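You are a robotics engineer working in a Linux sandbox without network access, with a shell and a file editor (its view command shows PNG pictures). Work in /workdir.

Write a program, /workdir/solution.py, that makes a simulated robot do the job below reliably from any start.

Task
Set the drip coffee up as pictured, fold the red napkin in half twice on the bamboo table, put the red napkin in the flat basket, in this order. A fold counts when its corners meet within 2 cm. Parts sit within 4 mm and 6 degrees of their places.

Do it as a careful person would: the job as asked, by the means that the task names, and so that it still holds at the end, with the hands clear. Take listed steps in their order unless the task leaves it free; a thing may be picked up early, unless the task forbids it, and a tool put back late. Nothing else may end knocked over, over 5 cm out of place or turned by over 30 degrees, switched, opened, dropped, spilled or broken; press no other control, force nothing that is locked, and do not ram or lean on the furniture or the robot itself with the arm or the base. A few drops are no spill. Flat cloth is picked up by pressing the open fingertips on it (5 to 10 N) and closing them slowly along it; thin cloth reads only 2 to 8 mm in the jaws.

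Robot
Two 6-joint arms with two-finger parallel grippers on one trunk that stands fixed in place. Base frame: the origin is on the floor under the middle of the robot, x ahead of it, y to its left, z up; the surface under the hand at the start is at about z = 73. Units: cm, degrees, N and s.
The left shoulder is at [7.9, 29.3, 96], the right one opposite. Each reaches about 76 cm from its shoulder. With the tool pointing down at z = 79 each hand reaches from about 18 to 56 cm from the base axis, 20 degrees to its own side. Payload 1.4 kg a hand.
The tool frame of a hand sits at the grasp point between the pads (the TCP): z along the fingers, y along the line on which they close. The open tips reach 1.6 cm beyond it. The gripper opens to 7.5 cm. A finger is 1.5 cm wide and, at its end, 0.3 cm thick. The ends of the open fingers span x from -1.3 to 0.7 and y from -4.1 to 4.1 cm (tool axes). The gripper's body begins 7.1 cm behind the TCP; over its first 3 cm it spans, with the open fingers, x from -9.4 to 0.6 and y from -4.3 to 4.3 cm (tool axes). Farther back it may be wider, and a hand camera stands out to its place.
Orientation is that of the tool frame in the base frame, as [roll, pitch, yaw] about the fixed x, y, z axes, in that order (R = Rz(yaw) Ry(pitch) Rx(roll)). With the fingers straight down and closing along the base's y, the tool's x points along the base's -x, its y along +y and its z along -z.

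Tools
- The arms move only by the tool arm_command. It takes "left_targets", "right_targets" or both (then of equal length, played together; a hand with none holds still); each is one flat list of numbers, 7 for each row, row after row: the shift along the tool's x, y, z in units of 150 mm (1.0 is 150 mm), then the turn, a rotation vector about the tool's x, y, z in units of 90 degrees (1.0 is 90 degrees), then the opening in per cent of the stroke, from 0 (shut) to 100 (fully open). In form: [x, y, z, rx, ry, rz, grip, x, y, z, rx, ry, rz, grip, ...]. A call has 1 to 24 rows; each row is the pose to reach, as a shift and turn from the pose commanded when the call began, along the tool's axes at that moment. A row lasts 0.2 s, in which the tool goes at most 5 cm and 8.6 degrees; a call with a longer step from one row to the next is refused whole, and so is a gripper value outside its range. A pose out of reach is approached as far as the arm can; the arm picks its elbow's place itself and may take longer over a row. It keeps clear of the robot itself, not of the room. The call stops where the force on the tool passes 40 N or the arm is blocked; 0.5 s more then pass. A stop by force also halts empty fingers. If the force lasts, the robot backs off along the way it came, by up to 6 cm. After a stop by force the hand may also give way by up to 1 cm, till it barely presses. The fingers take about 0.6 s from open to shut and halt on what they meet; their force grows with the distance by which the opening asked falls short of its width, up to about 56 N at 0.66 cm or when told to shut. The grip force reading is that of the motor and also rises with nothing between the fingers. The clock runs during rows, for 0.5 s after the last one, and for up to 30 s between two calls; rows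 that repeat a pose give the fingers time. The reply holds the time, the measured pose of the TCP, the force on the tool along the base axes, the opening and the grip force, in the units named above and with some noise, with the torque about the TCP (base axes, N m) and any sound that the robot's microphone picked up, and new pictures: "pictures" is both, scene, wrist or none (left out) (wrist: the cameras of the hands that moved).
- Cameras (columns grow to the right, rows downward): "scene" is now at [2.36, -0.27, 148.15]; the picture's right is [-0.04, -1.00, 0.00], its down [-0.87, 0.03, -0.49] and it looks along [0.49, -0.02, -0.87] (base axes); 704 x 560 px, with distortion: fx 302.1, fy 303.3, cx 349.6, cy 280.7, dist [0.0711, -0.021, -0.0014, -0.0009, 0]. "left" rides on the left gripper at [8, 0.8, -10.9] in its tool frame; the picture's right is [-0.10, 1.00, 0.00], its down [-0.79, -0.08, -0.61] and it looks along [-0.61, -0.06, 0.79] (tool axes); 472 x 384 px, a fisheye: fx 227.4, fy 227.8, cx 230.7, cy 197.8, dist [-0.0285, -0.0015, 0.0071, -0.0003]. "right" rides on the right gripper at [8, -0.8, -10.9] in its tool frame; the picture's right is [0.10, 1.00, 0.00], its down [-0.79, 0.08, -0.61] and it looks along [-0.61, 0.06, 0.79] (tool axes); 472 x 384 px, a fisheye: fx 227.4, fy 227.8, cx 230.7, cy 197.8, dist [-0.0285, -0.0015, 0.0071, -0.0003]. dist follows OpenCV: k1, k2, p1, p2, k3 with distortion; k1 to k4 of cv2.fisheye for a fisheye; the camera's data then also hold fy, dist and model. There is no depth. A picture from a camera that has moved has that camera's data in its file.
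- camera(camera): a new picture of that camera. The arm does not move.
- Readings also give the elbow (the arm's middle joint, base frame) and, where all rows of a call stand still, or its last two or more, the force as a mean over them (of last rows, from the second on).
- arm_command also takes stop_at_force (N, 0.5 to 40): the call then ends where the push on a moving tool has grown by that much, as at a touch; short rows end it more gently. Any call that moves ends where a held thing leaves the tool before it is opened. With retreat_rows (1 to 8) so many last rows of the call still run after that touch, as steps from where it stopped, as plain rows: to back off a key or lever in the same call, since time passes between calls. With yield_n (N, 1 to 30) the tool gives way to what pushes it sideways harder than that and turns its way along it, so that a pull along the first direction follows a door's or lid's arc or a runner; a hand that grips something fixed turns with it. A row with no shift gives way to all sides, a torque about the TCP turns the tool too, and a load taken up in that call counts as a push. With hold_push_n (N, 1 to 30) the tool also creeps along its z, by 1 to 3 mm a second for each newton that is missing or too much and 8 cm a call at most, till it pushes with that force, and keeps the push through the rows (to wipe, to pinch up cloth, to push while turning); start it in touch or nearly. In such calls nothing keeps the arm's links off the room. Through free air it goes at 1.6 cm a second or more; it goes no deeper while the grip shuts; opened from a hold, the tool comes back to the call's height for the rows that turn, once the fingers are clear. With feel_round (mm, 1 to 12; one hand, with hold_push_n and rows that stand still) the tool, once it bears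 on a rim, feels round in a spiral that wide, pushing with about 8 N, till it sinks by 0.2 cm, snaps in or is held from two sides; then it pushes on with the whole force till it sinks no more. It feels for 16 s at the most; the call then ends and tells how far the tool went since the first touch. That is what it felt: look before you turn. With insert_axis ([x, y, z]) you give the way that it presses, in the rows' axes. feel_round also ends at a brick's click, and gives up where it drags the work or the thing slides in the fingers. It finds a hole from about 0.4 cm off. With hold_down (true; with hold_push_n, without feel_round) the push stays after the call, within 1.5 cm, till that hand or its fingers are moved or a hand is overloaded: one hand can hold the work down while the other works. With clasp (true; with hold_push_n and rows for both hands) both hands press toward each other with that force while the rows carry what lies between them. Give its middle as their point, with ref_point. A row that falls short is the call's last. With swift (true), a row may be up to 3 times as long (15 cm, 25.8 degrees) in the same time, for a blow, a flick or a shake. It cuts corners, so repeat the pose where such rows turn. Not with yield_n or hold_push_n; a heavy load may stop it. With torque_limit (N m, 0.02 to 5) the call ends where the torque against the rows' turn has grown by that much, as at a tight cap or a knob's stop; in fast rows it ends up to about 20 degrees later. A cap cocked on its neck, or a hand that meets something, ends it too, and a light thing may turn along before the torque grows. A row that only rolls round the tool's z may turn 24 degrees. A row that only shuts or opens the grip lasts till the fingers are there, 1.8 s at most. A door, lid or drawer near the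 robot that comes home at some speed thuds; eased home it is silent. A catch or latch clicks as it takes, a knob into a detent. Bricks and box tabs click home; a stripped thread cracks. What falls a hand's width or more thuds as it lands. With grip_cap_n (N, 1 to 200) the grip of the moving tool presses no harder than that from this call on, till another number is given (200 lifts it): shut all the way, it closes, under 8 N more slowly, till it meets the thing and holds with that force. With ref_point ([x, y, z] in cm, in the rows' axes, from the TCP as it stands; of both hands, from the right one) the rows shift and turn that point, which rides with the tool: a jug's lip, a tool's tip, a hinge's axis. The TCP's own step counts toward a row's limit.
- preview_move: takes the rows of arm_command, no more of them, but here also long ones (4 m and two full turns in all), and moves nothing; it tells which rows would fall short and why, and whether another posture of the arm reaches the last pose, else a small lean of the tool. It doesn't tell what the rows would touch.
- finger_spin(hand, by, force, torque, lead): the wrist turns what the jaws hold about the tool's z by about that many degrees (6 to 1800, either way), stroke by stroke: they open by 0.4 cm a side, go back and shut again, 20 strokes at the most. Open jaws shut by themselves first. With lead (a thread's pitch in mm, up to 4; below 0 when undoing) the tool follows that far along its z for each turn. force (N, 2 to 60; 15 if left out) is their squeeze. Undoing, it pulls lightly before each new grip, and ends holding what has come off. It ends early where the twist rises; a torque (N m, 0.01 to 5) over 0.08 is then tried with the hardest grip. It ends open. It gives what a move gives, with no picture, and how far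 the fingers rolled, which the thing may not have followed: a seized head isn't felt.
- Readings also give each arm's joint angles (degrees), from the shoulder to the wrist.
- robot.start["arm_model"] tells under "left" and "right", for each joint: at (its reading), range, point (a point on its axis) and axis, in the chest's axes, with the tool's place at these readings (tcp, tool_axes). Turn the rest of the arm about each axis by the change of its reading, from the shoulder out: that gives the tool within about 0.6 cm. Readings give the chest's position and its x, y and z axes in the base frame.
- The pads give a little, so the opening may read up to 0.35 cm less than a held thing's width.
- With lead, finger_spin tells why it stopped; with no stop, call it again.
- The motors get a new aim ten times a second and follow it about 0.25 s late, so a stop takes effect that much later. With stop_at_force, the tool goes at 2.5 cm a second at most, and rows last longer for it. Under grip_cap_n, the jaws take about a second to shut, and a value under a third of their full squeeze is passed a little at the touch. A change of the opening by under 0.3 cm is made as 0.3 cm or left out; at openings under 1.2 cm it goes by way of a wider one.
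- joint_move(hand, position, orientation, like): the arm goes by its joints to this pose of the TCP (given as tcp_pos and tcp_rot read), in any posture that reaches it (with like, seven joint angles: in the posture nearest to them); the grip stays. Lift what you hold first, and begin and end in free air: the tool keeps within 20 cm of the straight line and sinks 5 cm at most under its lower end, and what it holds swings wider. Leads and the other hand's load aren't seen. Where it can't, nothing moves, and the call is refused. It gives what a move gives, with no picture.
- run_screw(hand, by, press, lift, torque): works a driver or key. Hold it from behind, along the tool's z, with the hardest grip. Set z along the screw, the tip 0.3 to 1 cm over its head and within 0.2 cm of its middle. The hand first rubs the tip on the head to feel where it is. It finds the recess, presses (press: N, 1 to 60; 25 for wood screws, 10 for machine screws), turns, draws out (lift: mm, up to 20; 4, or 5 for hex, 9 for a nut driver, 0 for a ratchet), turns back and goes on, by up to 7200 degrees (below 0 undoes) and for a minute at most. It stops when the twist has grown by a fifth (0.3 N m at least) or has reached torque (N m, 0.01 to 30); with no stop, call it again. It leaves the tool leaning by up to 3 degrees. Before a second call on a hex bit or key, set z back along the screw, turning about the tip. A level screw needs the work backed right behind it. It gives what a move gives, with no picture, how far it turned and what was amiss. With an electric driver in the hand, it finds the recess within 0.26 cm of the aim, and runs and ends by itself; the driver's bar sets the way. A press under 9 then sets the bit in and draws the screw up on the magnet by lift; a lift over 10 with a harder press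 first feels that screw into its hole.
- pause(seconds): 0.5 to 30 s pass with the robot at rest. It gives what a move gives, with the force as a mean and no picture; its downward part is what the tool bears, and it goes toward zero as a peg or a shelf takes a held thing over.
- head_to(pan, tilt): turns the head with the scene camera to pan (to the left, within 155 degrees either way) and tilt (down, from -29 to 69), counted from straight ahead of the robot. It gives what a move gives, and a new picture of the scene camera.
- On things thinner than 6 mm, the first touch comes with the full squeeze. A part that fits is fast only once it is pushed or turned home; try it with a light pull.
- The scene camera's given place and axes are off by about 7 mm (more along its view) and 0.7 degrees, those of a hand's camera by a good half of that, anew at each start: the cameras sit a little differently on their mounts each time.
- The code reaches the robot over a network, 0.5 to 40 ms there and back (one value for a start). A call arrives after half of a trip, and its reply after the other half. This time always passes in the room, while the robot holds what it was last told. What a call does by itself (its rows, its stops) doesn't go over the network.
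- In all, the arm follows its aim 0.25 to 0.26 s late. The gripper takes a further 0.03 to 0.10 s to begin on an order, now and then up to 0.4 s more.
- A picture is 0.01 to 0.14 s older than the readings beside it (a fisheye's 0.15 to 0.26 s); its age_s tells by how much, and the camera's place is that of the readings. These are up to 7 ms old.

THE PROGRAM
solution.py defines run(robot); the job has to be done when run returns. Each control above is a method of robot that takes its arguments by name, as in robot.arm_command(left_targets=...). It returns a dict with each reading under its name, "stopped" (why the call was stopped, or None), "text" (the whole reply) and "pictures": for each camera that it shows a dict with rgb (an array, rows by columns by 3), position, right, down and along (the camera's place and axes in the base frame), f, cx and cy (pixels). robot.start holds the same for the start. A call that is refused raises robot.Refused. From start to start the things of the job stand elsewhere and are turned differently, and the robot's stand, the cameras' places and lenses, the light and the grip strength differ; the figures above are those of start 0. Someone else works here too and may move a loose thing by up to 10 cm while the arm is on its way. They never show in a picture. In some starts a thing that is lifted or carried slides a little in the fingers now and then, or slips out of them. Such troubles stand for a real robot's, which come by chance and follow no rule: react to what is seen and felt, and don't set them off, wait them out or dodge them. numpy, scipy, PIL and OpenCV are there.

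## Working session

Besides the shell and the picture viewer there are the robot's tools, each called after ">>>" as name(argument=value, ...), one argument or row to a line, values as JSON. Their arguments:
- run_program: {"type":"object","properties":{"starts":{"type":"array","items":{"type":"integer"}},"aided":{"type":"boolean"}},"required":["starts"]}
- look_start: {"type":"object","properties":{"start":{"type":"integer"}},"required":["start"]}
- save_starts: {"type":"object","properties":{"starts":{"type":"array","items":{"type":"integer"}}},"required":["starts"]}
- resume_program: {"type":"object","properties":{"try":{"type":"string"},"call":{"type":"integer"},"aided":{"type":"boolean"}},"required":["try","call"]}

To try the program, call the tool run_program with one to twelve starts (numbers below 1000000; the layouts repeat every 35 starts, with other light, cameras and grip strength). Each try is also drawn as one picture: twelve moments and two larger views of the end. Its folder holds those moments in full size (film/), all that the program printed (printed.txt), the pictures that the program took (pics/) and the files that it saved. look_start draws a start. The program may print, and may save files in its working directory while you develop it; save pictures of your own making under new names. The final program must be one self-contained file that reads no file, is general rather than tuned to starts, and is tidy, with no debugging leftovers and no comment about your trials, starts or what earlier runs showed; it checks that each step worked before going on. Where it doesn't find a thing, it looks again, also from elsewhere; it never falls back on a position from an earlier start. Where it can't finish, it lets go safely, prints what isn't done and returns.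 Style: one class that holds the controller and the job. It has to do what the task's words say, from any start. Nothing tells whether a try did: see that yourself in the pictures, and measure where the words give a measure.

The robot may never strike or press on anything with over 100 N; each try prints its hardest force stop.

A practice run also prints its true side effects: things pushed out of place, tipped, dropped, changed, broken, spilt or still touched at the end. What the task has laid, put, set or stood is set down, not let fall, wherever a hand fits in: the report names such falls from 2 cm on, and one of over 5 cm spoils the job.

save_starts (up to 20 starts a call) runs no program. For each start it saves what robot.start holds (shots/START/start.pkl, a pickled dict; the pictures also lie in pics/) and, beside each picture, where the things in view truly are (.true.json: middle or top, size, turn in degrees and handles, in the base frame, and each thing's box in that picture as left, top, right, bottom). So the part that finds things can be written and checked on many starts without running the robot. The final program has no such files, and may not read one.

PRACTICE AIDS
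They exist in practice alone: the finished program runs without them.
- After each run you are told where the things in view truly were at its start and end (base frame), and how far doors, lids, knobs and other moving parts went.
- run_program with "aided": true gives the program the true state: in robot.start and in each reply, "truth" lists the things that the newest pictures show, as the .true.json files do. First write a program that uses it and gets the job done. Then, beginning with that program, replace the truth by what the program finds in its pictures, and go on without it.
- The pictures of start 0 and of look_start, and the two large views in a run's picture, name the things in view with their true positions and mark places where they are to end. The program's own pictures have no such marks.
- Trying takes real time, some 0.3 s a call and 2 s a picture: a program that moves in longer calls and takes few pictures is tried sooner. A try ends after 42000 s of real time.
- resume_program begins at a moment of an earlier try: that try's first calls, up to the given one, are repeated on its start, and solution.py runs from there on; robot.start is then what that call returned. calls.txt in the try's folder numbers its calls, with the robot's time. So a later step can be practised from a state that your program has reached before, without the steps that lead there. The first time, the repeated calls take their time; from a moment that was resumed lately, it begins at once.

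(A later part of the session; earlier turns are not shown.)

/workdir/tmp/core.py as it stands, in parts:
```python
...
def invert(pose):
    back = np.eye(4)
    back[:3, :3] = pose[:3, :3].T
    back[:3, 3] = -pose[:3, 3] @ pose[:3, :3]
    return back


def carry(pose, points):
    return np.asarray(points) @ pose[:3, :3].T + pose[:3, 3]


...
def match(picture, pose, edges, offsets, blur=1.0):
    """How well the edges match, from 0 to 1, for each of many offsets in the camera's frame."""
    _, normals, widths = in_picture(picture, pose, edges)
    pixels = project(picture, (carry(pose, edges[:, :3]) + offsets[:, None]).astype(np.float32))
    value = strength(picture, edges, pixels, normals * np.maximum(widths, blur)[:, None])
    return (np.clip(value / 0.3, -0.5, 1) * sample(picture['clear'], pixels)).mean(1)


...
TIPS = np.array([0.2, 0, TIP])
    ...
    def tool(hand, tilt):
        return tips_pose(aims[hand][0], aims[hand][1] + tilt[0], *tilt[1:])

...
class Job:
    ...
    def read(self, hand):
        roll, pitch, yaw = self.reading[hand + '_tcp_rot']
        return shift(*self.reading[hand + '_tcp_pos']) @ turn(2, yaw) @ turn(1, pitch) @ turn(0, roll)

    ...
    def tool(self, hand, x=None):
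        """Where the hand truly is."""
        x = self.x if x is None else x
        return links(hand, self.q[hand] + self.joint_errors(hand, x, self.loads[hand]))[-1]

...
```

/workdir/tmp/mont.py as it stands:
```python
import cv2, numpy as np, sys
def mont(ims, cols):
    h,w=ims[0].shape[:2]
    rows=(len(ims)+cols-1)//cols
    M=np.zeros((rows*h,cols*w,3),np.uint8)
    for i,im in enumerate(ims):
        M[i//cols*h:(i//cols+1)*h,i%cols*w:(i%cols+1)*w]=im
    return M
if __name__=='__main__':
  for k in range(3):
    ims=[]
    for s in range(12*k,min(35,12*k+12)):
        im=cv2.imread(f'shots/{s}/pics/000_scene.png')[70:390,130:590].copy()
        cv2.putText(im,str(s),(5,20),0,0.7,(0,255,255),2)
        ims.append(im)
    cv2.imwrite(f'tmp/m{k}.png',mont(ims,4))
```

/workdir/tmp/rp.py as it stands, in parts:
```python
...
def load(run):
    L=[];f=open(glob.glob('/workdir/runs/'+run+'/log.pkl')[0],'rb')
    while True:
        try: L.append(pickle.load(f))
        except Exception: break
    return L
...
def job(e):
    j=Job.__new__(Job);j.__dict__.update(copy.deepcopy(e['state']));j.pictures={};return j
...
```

View /workdir/tmp/a.png

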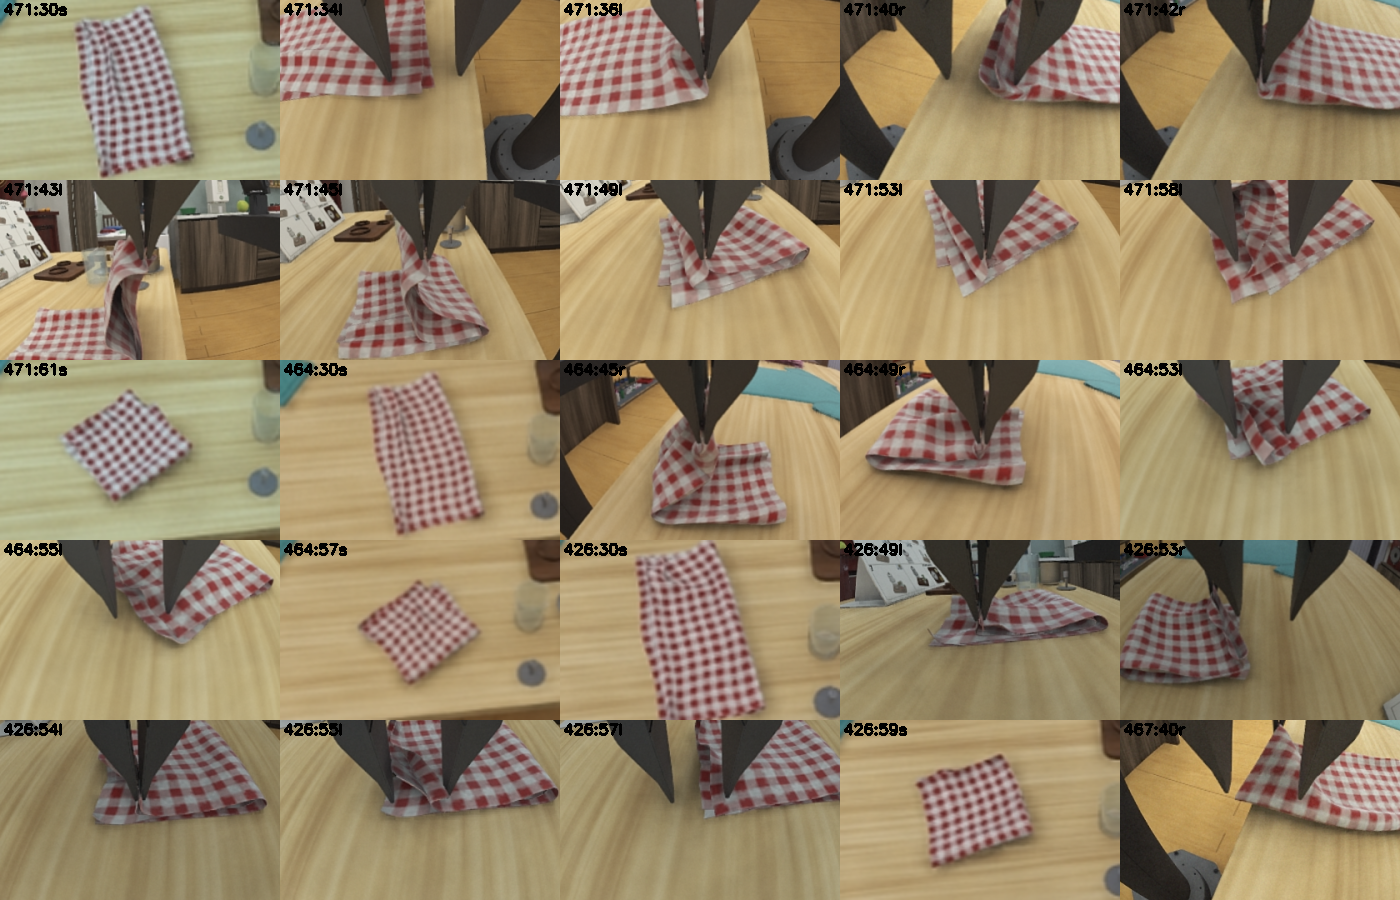

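```bash
cd /workdir/tmp; cat > pm.py <<'E'
# pm.py RUN.. : each pinch: conditions and where the corners sit in the jaws after the lift (tool frame: along fingers above tip, across)
from rp import *
import re
for pre in sys.argv[1:]:
  for d in sorted(glob.glob('/workdir/runs/'+pre+'*')):
    L=load(d.split('/')[-1]);o=open(d+'/out.txt').read().split('\n');V0=eval(o[0]) or {};lev={}
    for l in o:
        if l.startswith('@ level'):
            for h,a,F in re.findall(r'([lr]) (-?[\d.]+) F(\d+)',l): lev[h]=a
        m=re.match(r'@ pressed (\w) obs (\d+) miss \[(.*?)\] z (\S+) roll (\S+) \[(.*)\]',l)
        if not m: continue
        hand={'l':'left','r':'right'}[m[1]];e0=L[int(m[2])];fold=e0['where'].split('>')[0][:3]
        if fold=='sto' or fold=='sec' and hand=='right': continue
        es=[e for e in L[int(m[2])+1:int(m[2])+6] if e['where'].endswith('pinch') and e['state']['reading'][hand+'_finger_gap']<.6]
        if not es: continue
        idx=[1,2] if fold=='sec' else [0 if hand=='left' else 1]
        def loc(e): return carry(invert(job(e).tool(hand)),np.array(e['state']['truth']['red napkin']['own_corners'])[idx])-TIPS
        a,b=loc(e0),loc(es[-1]);g=e0['state']['reading'][hand+'_finger_gap'];sg=1 if fold=='fir' else -1
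        print(d[-3:],fold,m[1],'gap %.1f'%g,'deep',*('%.1f'%(g/2+sg*v[1]*-1) for v in a),'lev',lev[m[1]],'roll',m[5],'| up',*('%.1f'%-v[2] for v in b),'moved',*('%.1f'%(sg*v) for v in (b-a)[:,1]),'g %.2f'%es[-1]['state']['reading'][hand+'_finger_gap'])
E
python3 pm.py 028 029 030 > pm.txt; grep fir pm.txt | awk '{print $1,$3,$5,$7,$9,$11,"up",$14,$18}' | sort -k8 -n | paste - - -; grep sec pm.txt
```

```text
478 l 5.0 1.5 0.47 2.3 up -0.7 0.18	467 l 5.0 0.8 -0.14 0.8 up -0.4 0.18	453 l 5.0 2.0 -1.46 1.9 up -0.3 0.17
464 l 5.0 0.6 0.23 1.1 up -0.3 0.17	471 l 5.0 1.3 -0.27 1.3 up -0.0 0.19	453 r 5.0 2.0 0.12 1.5 up 0.1 0.17
464 r 5.0 0.9 0.34 2.5 up 0.2 0.17	426 r 5.0 0.7 -0.63 1.5 up 0.3 0.19	461 r 5.0 0.9 0.35 1.1 up 0.3 0.16
471 r 5.0 0.6 0.69 0.0 up 0.3 0.19	478 r 5.0 1.6 0.97 1.2 up 0.3 0.17	467 r 5.0 1.0 0.95 1.1 up 0.4 0.17
426 l 5.0 2.1 -0.71 -3.0 up 1.8 0.19	461 l 5.0 1.6 -0.73 -2.4 up 1.8 0.18	
426 sec l gap 5.4 deep 1.6 0.7 lev 0.23 roll 0.2 | up 2.4 0.3 moved 0.3 -0.7 g 0.22
461 sec l gap 5.4 deep 2.8 0.7 lev 0.69 roll -0.1 | up 1.6 1.1 moved 1.4 -0.6 g 0.16
464 sec l gap 5.4 deep 2.5 2.1 lev 0.21 roll 1.1 | up 0.3 -0.3 moved -0.3 -0.8 g 0.32
467 sec l gap 5.4 deep 1.7 1.6 lev 1.03 roll 9.9 | up 2.4 1.4 moved -0.7 -0.9 g 0.20
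471 sec l gap 5.0 deep 2.7 1.6 lev 0.10 roll 1.8 | up 1.3 0.9 moved 0.5 -0.5 g 0.23
478 sec l gap 5.4 deep 3.5 3.0 lev -0.27 roll 3.4 | up 1.4 0.6 moved -0.3 -0.7 g 0.22
```

```bash
cd /workdir && wc -l src/*.py && cat src/70_napkin.py
```

```text
  158 src/10_geom.py
   77 src/20_shapes.py
  232 src/30_vision.py
   88 src/35_search.py
  154 src/40_plan.py
   84 src/45_cloth.py
  336 src/50_class.py
  116 src/60_coffee.py
  230 src/70_napkin.py
   35 src/80_run.py
 1510 total

    # ------------------------------------------------------------ the napkin

    def find_napkin(self):
        """Finds the napkin's corners and the table's edge in the last picture of the scene."""
        picture, eye = self.pictures['scene'], self.eye('scene')
        spots = cloth_spots(picture, eye)
        if len(spots) * PITCH ** 2 < 100:
            raise RuntimeError('not found: napkin')
        self.corners, frame = cloth_corners(spots)
        self.edge = table_edge(picture, eye, frame[1, 3])
        return spots

    def find_open_napkin(self):
        spots = self.find_napkin()
        for quarter in range(4):
            yaw = heading(self.corners[2:].sum(0) - self.corners[:2].sum(0)) + 90 * quarter
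            self.put('napkin', shift(*spots[:, :2].mean(0), TABLE) @ turn(2, yaw), [0.5, 0.5, 0.02, 0.1, 0.1, 2])
            if self.see('scene', 'napkin'):
                self.corners = np.roll(carry(self.pose('napkin'), CORNERS), quarter, 0)
                return
        del self.anchor['napkin']

    def spot_corner(self, hand, frame, side, within):
        """The shift that puts a frame on a corner in a hand's last picture, or None. The cloth lies toward x and side."""
        picture, eye = self.pictures[hand], self.eye(hand)
        spots = carry(invert(frame), cloth_spots(picture, eye))[:, :2] * [1, side]
        spots = spots[(abs(spots - 1.5) < within + 2).all(1)]
        if len(spots) < 40:
            return None
        corner = spots[np.argmin(spots.sum(1))]
        for axis in (0, 1):
            along = spots[abs(spots[:, 1 - axis] - corner[1 - axis] - 1.3) < 0.7]
            corner[axis] = np.quantile(along[:, axis], 0.02) if len(along) else corner[axis]
        found = frame @ shift(corner[0], side * corner[1])
        around = carry(invert(eye) @ found, [0.7 * turn(2, angle)[:3, 0] for angle in range(0, 360, 45)])
        if abs(corner).max() < within and sample(picture['clear'], project(picture, around)).min() > 0.9:
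            return (found - frame)[:3, 3]
        return None

    def track(self, frames, doubts, side):
        """Corrects the hands' frames on two corners; a corner not yet seen moves with the other."""
        steps = {hand: self.spot_corner(hand, frames[hand], side * SIDE[hand], doubt) for hand, doubt in doubts.items()}
        for (hand, step), other in zip(steps.items(), reversed(steps.values())):
            if step is not None:
                frames[hand], doubts[hand] = shift(*step) @ frames[hand], max(doubts[hand] / 2, 1.5)
            elif other is not None and doubts[hand] > 3:
                frames[hand] = shift(*other) @ frames[hand]

    def lead(self, *aims, **options):
        """Moves the hands' fingertips through spots, each hand tilted as its reach and the other hand ask."""
        ways = {hand: [] for hand in aims[0]}
        for aim in aims:
            tools, tilts, _ = ease(aim, self.poses(), self.tilts, fixed=self.tools())
            self.tilts.update(tilts)
            for hand, way in ways.items():
                way.append(self.reading_for(hand, tools[hand]))
        if not self.glide(ways, **options):
            raise RuntimeError('the arms did not get to where they were sent')
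        return tools

    def press(self, ways, gap):
        """Presses open fingers on the table and rolls each hand until both bear, the one toward its way the more."""
        rolls, steps = dict.fromkeys(ways, 0.0), dict.fromkeys(ways, 1.2)
        for tries in range(V['levels']):
            rows = {}
            for hand, roll in rolls.items():
                tips = shift(*carry(self.aim[hand], TIPS)) @ turn(2, heading(ways[hand]))
                rows[hand] = [(tips @ turn(1, roll) @ invert(tips) @ self.aim[hand], gap)] * (5 if tries else 10)
            self.play(rows, hold_push_n=V['force'])
            for hand, before in rolls.items():
                miss = V['share'] - self.lever(hand, ways[hand]) / (gap / 2)
                steps[hand] *= 0.6 if miss * before < 0 else 1
                rolls[hand] = np.sign(miss) * steps[hand] * (abs(miss) > 0.5)
            self.levelled(ways, gap, rolls)
            if not any(rolls.values()):
                break

    def lever(self, hand, way):
        """How far toward way from the middle of the fingertips the table bears on them."""
        push = np.array(self.reading[hand + '_force'])
        moment = 100 * np.array(self.reading[hand + '_moment']) - np.cross(self.tool(hand)[:3, :3] @ TIPS, push)
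        return moment @ np.cross(way, [0, 0, 1]) / max(push[2], 3)

    def levelled(self, *args):
        pass

    def pinch(self, frames, doubts, facings, gap, deep, height, busy=None):
        """Gathers cloth between the fingers and lifts it a little. Returns where the inner fingers hold it.

        Each hand has a frame with x into the cloth, and a spot deep in that frame.
        """
        def aim(hand):
            return carry(frames[hand], [deep[hand][0] - gap / 2, deep[hand][1], 0]), heading(frames[hand][:2, 0]) + 90 * facings[hand]

        def over(hand, z):
            (spot, yaw), (swing, lean, _) = aim(hand), self.tilts[hand]
            back = z * np.tan(np.radians(lean)) + 0.012 * lean
            return tips_pose(spot + carry(turn(2, yaw + swing), [-back, 0, z]), yaw + swing, lean, -V['roll'] * (height + 0.3) * facings[hand])

        tools, self.tilts, _ = ease({**(busy or {}), **{hand: aim(hand) for hand in frames}}, self.poses(), None, frames, gap=gap)
        for hand in busy or ():
            self.go(hand, tools[hand], speed=2.0)
        for hand in frames:
            self.travel(hand, over(hand, 9), gap=gap, look=True)
        for z in (height + 4, height + 1):
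            self.track(frames, doubts, 1)
            self.glide({hand: [self.reading_for(hand, over(hand, z))] for hand in frames}, speed=2.0, look=True)
        self.anchor.pop('napkin', None)
        self.track(frames, doubts, 1)
        for hand, _ in itertools.product(frames, range(2)):
            if norm((over(hand, height + 0.7) - self.tool(hand))[:2, 3]) > 0.2:
                self.nudge(hand, over(hand, height + 0.7))
        self.press({hand: frame[:3, 0] for hand, frame in frames.items()}, gap)
        held = {hand: carry(invert(frame) @ self.tool(hand), TIPS)[:2] + [gap / 2, 0] for hand, frame in frames.items()}
        self.pressed(frames, held, deep)
        for _ in range(4):
            gaps = {hand: self.reading[hand + '_finger_gap'] for hand in frames}
            shares = [*np.linspace(0, 1, int(max(gaps.values()) / 0.35) + 2)[1:], 1, 1]
            if self.play({hand: [(self.aim[hand], gaps[hand] * (1 - share)) for share in shares] for hand in frames},
                         look=True, hold_push_n=V['force']):
                break
        self.glide({hand: [shift(z=3) @ self.aim[hand]] for hand in frames}, gap=0, speed=1.5, look=True)
        for hand in frames:
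            self.settle(hand)
        if min(self.reading[hand + '_finger_gap'] for hand in frames) < 0.07:
            raise RuntimeError('the fingers did not catch the napkin')
        return held

    def pressed(self, *args):
        self.play({hand: [(self.aim[hand], self.gap[hand])] for hand in args[0]}, look=True, hold_push_n=V['force'])

    def near_corners(self):
        """A frame in the middle of the near side with x along the napkin, and like frames on that side's ends."""
        yaw = heading(self.corners[2:].sum(0) - self.corners[:2].sum(0))
        return flat_frame(self.corners[:2].mean(0), yaw), {hand: flat_frame(corner, yaw) for hand, corner in zip(SIDE, self.corners)}

    def align(self, tools):
        for (hand, goal), _ in itertools.product(tools.items(), range(2)):
            if abs(goal - self.tool(hand))[:3, 3].max() > 0.25:
                self.nudge(hand, goal)

    def open_toward(self, hands, way, opening):
        """Opens the fingers that lie toward a way, while the others stay."""
        self.play({hand: [(shift(*way * gap / 2) @ self.aim[hand], gap) for gap in [*np.linspace(0, opening, 5)[1:], opening]]
                   for hand in hands}, look=True)

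    def first_fold(self):
        """Lifts the napkin by its near corners, lays its lower half down and the upper half back on it."""
        def aims(frame, x, z):
            return line_aims(frame, x, z, width, facings)

        def over(x, z):
            return {hand: (carry(frame, [*held[hand] + V['bias1'][hand == 'right'] + [x, 0], z]), heading(site[:2, 0]) + 90) for hand, frame in ends.items()}

        self.survey()
        self.find_open_napkin()
        facings, site = {'left': 1, 'right': 1}, strip_site(self.poses(), self.edge)
        start, frames = self.near_corners()
        held = self.pinch(frames, dict.fromkeys(SIDE, 4), facings, V['gap1'],
                          {hand: (V['deep1'], SIDE[hand] * inset) for hand, inset in zip(SIDE, V['inset1'])}, 0.2)
        width, hang = norm(self.corners[0] - self.corners[1]) + held['left'][1] - held['right'][1], SQUARE - 3
        self.lead(aims(start, 3, 6), aims(start, 6, 18), aims(start, 8, hang + 2), speed=2.0, look=True)
        self.lead(*(aims(blend(start @ shift(8), site @ shift(-2), share), 0, hang + 2) for share in (1 / 3, 2 / 3, 1)), speed=2.0, look=True)
        self.lead(aims(site, 3.5, hang - 3), aims(site, 10, hang - 10), aims(site, 17, hang - 17), speed=1.5, look=True)
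        ends = {hand: site @ shift(y=-SIDE[hand] * SQUARE / 2) for hand in SIDE}
        doubts = dict.fromkeys(SIDE, 6)
        for x, z in ((8, 8.5), (2, 5), (0, V['low1'])):
            self.track(ends, doubts, 1)
            tools = self.lead(over(x, z), speed=1.5, look=True)
        self.align(tools)
        self.open_toward(SIDE, -site[:3, 0] + [0, 0, 0.6], V['open1'])
        self.withdraw(over(-1.5, 8))

    def second_fold(self):
        """Lifts the strip's near end over to its far end, and smooths the pinched hem down."""
        def over(x, z, hands=SIDE):
            return {hand: (carry(ends[hand], [held[hand][0] - x, -held[hand][1] + SIDE[hand] * V['out2'][hand == 'right'], z]),
                           heading(start[:2, 0]) + 90 * facings[hand]) for hand in hands}

        self.survey()
        self.find_napkin()
        facings, held, busy = {'left': -1, 'right': 1}, {}, {}
        start, frames = self.near_corners()
        for hand, inset in zip(SIDE, V['inset2']):
            held |= self.pinch({hand: frames[hand]}, {hand: 5}, facings, V['gap2'], {hand: (V['deep2'], SIDE[hand] * inset)}, 0.5, busy)
            busy = {hand: (np.append(carry(self.tool(hand), TIPS)[:2], TABLE + V['wait2']), heading(start[:2, 0]) + 90 * facings[hand])}
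        back = max(self.corners[2:, 0].mean() - max(V['far'], self.edge + 18), 0)
        ends = {hand: flat_frame(corner - back * start[:3, 0], heading(start[:2, 0]) + 180) for hand, corner in zip(SIDE, self.corners[:1:-1])}
        self.lead(over(-20.5, 6), over(-17.5, 10), over(-11, 11), speed=1.5, look=True)
        doubts = dict.fromkeys(SIDE, 7)
        for x, z in ((-6, 8), (-2.5, 4), (V['over2'], V['low2'] + 0.5)):
            self.track(ends, doubts, -1)
            self.lead(over(x, z), speed=1.5, look=True)
        for hand in ('right', 'left'):
            self.align(self.lead(over(V['over2'], V['low2'], [hand]), speed=1.5, look=True))
            self.open_toward([hand], start[:3, 0], V['open2'])
            for x, z in V['comb'][hand == 'right']:
                self.lead(over(x + V['open2'] / 2, z, [hand]), speed=1.0, look=hand == 'left')
            if V['iron2'] and hand == 'left':
                self.play({hand: [(self.aim[hand], V['open2'])] * 8}, look=True, hold_push_n=5)
            self.withdraw(over(x + V['open2'] / 2, 7, [hand]))

    def withdraw(self, aims):
        """Takes hands up off the cloth, and then toward their own sides."""
        self.lead(aims, speed=2.0, look=True)
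        self.lead({hand: (spot + [0.3 * (35 - spot[0]), -13 * SIDE[hand], 8], 0.6 * yaw) for hand, (spot, yaw) in aims.items()})

    def stow(self):
        """Draws the folded napkin over the table and the rim into the basket."""
        def aim(frame, z):
            return {'right': (carry(frame, [0, 0, z]), heading(frame[:2, 0]) - 90)}

        self.survey()
        self.find_napkin()
        basket = self.pose('basket')
        basket = flat_frame(basket[:3, 3], (heading(basket[:2, 0]) + 45) % 90 - 45)
        if V['carry'] == 'corner':
            start, end = flat_frame(self.corners[1], inward(self.corners, 1)), basket @ shift(V['endx'], -7.6) @ turn(2, 70)
        else:
            start, end = side_frame(*self.corners[1:3]) @ shift(y=V['off3']), basket @ shift(-V['off3'], -7.6) @ turn(2, 90)
        held = self.pinch({'right': start}, {}, {'right': -1}, V['gap3'], {'right': (V['deep3'], 0)}, 1.5)
        start, end = start @ shift(held['right'][0] / 2), end @ shift(held['right'][0] - 1)
        gate = flat_frame([min(end[0, 3], self.pose('server')[0, 3] - 17), basket[1, 3] + 14], 90)
        self.lead(aim(flat_frame([gate[0, 3], start[1, 3] - 7], 80), V['z3']), aim(gate, V['z3']), speed=1.5, look=True)
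        self.lead(aim(blend(gate, end, 0.45), V['z3'] + 1), speed=1.5, look=True)
        self.lead(aim(end @ shift(1), V['z3']), speed=1.5, look=True)
        self.lead(aim(end, 2.2), speed=1.0, look=True)
        self.fingers('right', 3.0, look=True)
        self.lead(aim(end, 9), speed=1.5, look=True)
```

```bash
cd /workdir && cat src/45_cloth.py tmp/x2.py tmp/vars.py tmp/dbg.py src/80_run.py
```

```text
# ---------------------------------------------------------------- how the hands hold cloth

TIPS = np.array([0.2, 0, TIP])
SQUARE = 30.3
CHECK = SQUARE / 15


def tips_pose(spot, yaw, lean, roll=0.0):
    """The tool's pose with its fingertips at a spot; a roll tilts it sideways."""
    return shift(*spot) @ turn(2, yaw) @ turn(0, roll) @ turn(1, 180 - lean) @ shift(*-TIPS)


def strain(hand, pose, gap, poses):
    """What speaks against a pose: joint limits, reach and nearby things."""
    q = joints(hand, pose)
    short = norm((links(hand, q)[-1] - pose)[:3, 3])
    room = clearance([pose], gap, poses, ('table', 'basket'))
    return max(6 - leeway(hand, pose), 0) ** 2 / 5 + 3 * short + 3 * max(1.5 - room, 0) ** 2


def ease(aims, poses, guesses=None, level=(), fixed=None, gap=0.0):
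    """For each hand's spot and yaw, the least swing, lean and roll that reach it with ease; and their cost.

    The hands in level keep both fingertips equally high. fixed holds the pose of a hand that stays.
    """
    def tool(hand, tilt):
        return tips_pose(aims[hand][0], aims[hand][1] + tilt[0], *tilt[1:])

    def own_cost(hand, tilt):
        weights = [1 / 15, 1 / 8, 0] if hand in level else [1 / 30, 1 / 40, 1 / 30]
        return np.sum(((tilt - [0, 10, 0]) * weights) ** 2) + strain(hand, tool(hand, tilt), gap, poses)

    def crowding(tilts):
        tools = {**(fixed or {}), **{hand: tool(hand, tilt) for hand, tilt in tilts.items()}}
        return 3 * max(1.8 - room_between(tools), 0) ** 2 if len(tools) > 1 else 0

    tilts = {hand: np.array((guesses or {}).get(hand, (0, 10, 0)), float) * [1, 1, hand not in level] for hand in aims}
    costs = {hand: own_cost(hand, tilts[hand]) for hand in aims}
    crowd = crowding(tilts)
    for step in (12, 6, 3):
        for _ in range(6):
            before = sum(costs.values()) + crowd
            for hand, i, way in itertools.product(aims, range(3), (step, -step)):
                if i < 2 or hand not in level:
                    trial = {**tilts, hand: tilts[hand] + way * np.eye(3)[i]}
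                    cost = own_cost(hand, trial[hand])
                    if cost < costs[hand] + crowd and cost + (jam := crowding(trial)) < costs[hand] + crowd:
                        tilts, costs[hand], crowd = trial, cost, jam
            if sum(costs.values()) + crowd > before - 1e-6:
                break
    return {hand: tool(hand, tilts[hand]) for hand in aims}, tilts, sum(costs.values()) + crowd


def flat_frame(point, yaw):
    return shift(*point[:2], TABLE) @ turn(2, yaw)


def side_frame(left, right):
    """The frame in the middle of a side with these ends, x pointing into the cloth."""
    return flat_frame((left + right) / 2, heading(left - right) - 90)


def line_aims(frame, x, z, width, facings):
    """Each hand's spot and yaw for holding the ends of a line, x ahead of its frame and z over it."""
    return {hand: (carry(frame, [x, -SIDE[hand] * width / 2, z]), heading(frame[:2, 0]) + 90 * facing)
            for hand, facing in facings.items()}


def inward(corners, i):
    """The heading of the diagonal that leads from a corner into the cloth."""
    return heading(sum((other - corners[i]) / norm(other - corners[i]) for other in corners[[i - 1, i - 3]]))


def strip_site(poses, edge):
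    """Where the first fold's open side is laid: a frame with x toward the fold, so that the strip points at the robot."""
    site = flat_frame([0, 0], V['theta'] - 90)
    area = np.array([[x, y, 0] for x in np.linspace(0, 19, 5) for y in np.linspace(-15, 15, 7)])
    site = shift(max(edge + 2, 26) - carry(site, area)[:, 0].min(), poses['server'][1, 3] + 10) @ site
    while any(distance(np.column_stack([carry(site, area), np.full(len(area), 2.5)]), name, pose) < 0
              for name, pose in poses.items() if name in RINGS):
        site = shift(y=1) @ site
    return site

import os
K=os.getcwd().split('start')[-1]
V=dict(levels=5,force=8,share=.2,theta=10,roll=4,gap1=5,deep1=3.5,inset1=(1.6,1.2),wait2=2.5,iron2=1,comb=(((2.4,1.1),),((2.5,1.5),)),bias1=((-1,0),(-1.3,-.6)),out2=(.2,.5),low1=.8,open1=3,gap2=5.4,deep2=3.4,inset2=(1.3,1.3),far=50,carry='side',off3=0,endx=-5,z3=6,over2=-.3,low2=1.2,open2=4,wipe=2.8,skim=1.1,deep3=4.2,gap3=5.6,coffee=0,stop=2)
V.update(VARS.get(int(K.split('_')[0]),{}))
def tc(s): return np.array(s.truth['red napkin']['own_corners'])
_obs=Dbg.observe
def obs(s,c,p):
    r=_obs(s,c,p)
    if 'red napkin' in s.truth and hasattr(s,'corners'):
        C=tc(s);s.P('    NAP',s.nobs-1,c[0],*(C-[0,0,73]),s.truth['red napkin'].get('lies_open'))
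    return r
Dbg.observe=obs
def spot(s,hand,frame,side,within):
    f=Job.spot_corner(s,hand,frame,side,within);s.P('    hem',hand[0],within,'from',frame[:2,3],'by',f);return f
Dbg.spot_corner=spot
def pressed(s,frames,held,deep):
    Job.pressed(s,frames)
    for h,f in frames.items():
        t=invert(f)@s.tool(h);s.P('@ pressed',h[0],'obs',s.nobs-1,'miss',held[h]-deep[h],'z %.2f'%carry(t,TIPS)[2],'roll %.1f'%(np.degrees(t[2,1])*np.sign(t[0,1])),s.tilts[h])
Dbg.pressed=pressed
Dbg.levelled=lambda s,w,g,r:s.P('@ level',*['%s %.2f F%.0f>%.1f'%(h[0],s.lever(h,w[h])/g*2,s.reading[h+'_force'][2],r[h]) for h in r])
def exp(s):
    s.P(VARS.get(int(K.split('_')[0])))
    if s.reading['clock']<1:
        for hand in SIDE: s.see_fingers(hand, s.robot.start['pictures'][hand])
        s.attempt(s.survey);s.fixtures['card'] = shift(*s.pose('server')[:3, 3]) @ CARD
    if s.reading['clock']<100 and V['coffee']:
        for name in STACKING: s.attempt(s.place, name)
        for hand in SIDE: s.park(hand)
        s.P('COFFEE DONE at call',s.n);pickle.dump(s.state(),open('coffee.pkl','wb'))
    for step in (s.first_fold,s.second_fold,s.stow)[:V['stop']]: step()
    s.survey()
Dbg.run=exp
R=((2.5,1.5),)
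TWO=((2,1.5),(2,3.5),(-.3,3.5),(-.3,1),(4.2,1))
VARS={426:dict(),467:dict(comb=(TWO,R),iron2=0),478:dict(comb=(((4.5,.9),),R),iron2=0),453:dict(deep2=3.0,gap2=5),464:dict(),471:dict(comb=(TWO,R),iron2=0,deep2=3.0,gap2=5),461:dict(comb=(((2.8,.8),),R),inset2=(1.8,1.3),deep2=3.2)}


# ======== DEBUG WRAPPER (development only)
import pickle, time, sys, traceback, copy
np.set_printoptions(precision=2, suppress=True, linewidth=220)
NM = {'server': 'coffee server', 'basket': 'flat basket', 'phin': 'phin cup', 'tea': 'small tea cup', 'pot': 'milk pot', 'lid': 'phin lid', 'press': 'phin press', 'tumbler': 'small tumbler'}
_fit = fit_edges
SHARES = []
def fit_edges(*a):
    r = _fit(*a); SHARES.append(r[1]); return r
class Dbg(Job):
    def __init__(s, robot):
        s.f = open('out.txt', 'w'); s.pk = open('log.pkl', 'wb'); s.truth = {}; s.n = 0; s.nobs = 0; s.t0 = time.time()
        Job.__init__(s, robot); s.take_truth(robot.start)
    def P(s, *a): print(*a, file=s.f, flush=True)
    def take_truth(s, r):
        for t in r.get('truth') or []: s.truth[t['name']] = t
    def where(s): return '>'.join(f.name for f in traceback.extract_stack() if f.name in Job.__dict__ and f.name not in ('run', 'note', 'play', 'glide', 'attempt', 'place', 'step', 'observe', 'go'))[-40:]
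    def state(s): return copy.deepcopy({k: v for k, v in s.__dict__.items() if k not in ('robot', 'f', 'pk', 'pictures', 'reading')} | {'reading': {k: v for k, v in s.reading.items() if k not in ('pictures', 'text')}})
    def note(s, r):
        s.n += 1; s.take_truth(r); Job.note(s, r)
    def play(s, rows, look=False, **o):
        try: return Job.play(s, rows, look, **o)
        finally: s.report(rows)
    def report(s, rows):
        r = s.reading
        for h in rows:
            s.P('#%d t%.0f w%.0f' % (s.n, r['clock'], time.time() - s.t0), s.where(), h[0], len(rows[h]), s.tool(h)[:3, 3], 'lag', (s.read(h) - s.aim[h])[:3, 3], 'F', r[h + '_force'], 'gap', r[h + '_finger_gap'], r[h + '_finger_force'], (r['stopped'] or ''.join(str(v) for k, v in r.items() if 'out of reach' in k))[:90])
    def see(s, c, name):
        k = len(SHARES); r = Job.see(s, c, name)
        if SHARES[k:]: s.line += ' %s%s%s' % (name[:3], {True: ':', False: '!', None: '?'}[r], '/'.join('%d' % (100 * v) for v in SHARES[k:]))
        return r
    def observe(s, c, p):
        pickle.dump(dict(i=s.nobs, n=s.n, where=s.where(), cam=c, pic={k: v for k, v in p.items() if k != 'rgb'}, png=cv2.imencode('.png', p['rgb'])[1], state=s.state()), s.pk); s.pk.flush()
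        s.line = ''; r = Job.observe(s, c, p); extra = ''
        for name in STACKING:
            if name in s.anchor and name not in s.placed and all(n in s.anchor for n in supports(name)):
                d = s.pose(name)[:3, 3] - seat(name, s.poses())[:3, 3]; extra = ' | %s off %s tilt %.1f' % (name, d, s.off_seat(name)[2])
                sup = STACKING[name][0]
                if NM[name] in s.truth and NM[sup] in s.truth:
                    def mid(n): return carry(s.pose(n), [0, 0, {'server': .95}.get(n) or max(b[2] for b in BODIES[n]) / 2])
                    extra += ' ERR %s ttilt %s' % (mid(name) - mid(sup) - np.subtract(s.truth[NM[name]]['centre'], s.truth[NM[sup]]['centre']), s.truth[NM[name]].get('tilt'))
                break
        s.P('  obs%d' % s.nobs, c[0], s.line, extra); s.nobs += 1
        return r
def run(robot):
    j = Dbg(robot); import builtins
    def pr(*a, **k):
        if 'file' not in k: j.P('>>', *a)
        else: builtins.print(*a, **k)
    globals()['print'] = pr
    try: j.run()
    except Exception:
        j.P(traceback.format_exc()); print(traceback.format_exc()[-100:])
    j.P('END', j.n, time.process_time())

    def recover(self):
        """Lets go safely, takes the hands away and looks at everything again."""
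        for hand in SIDE:
            if self.load(hand):
                self.put_back(hand)
            elif self.gap[hand] == 0:
                self.fingers(hand, min(self.reading[hand + '_finger_gap'] + 1.5, STROKE))
        self.survey()

    def attempt(self, step, *arguments):
        """Does a step of the job, trying again after troubles."""
        for tries in range(6):
            try:
                if tries:
                    self.recover()
                return step(*arguments)
            except RuntimeError as trouble:
                print(trouble)
                last = trouble
        raise last

    def run(self):
        for hand in SIDE:
            self.see_fingers(hand, self.robot.start['pictures'][hand])
        self.attempt(self.survey)
        self.fixtures['card'] = shift(*self.pose('server')[:3, 3]) @ CARD
        for name in STACKING:
            self.attempt(self.place, name)
        for hand in SIDE:
            self.park(hand)


def run(robot):
    Job(robot).run()
```

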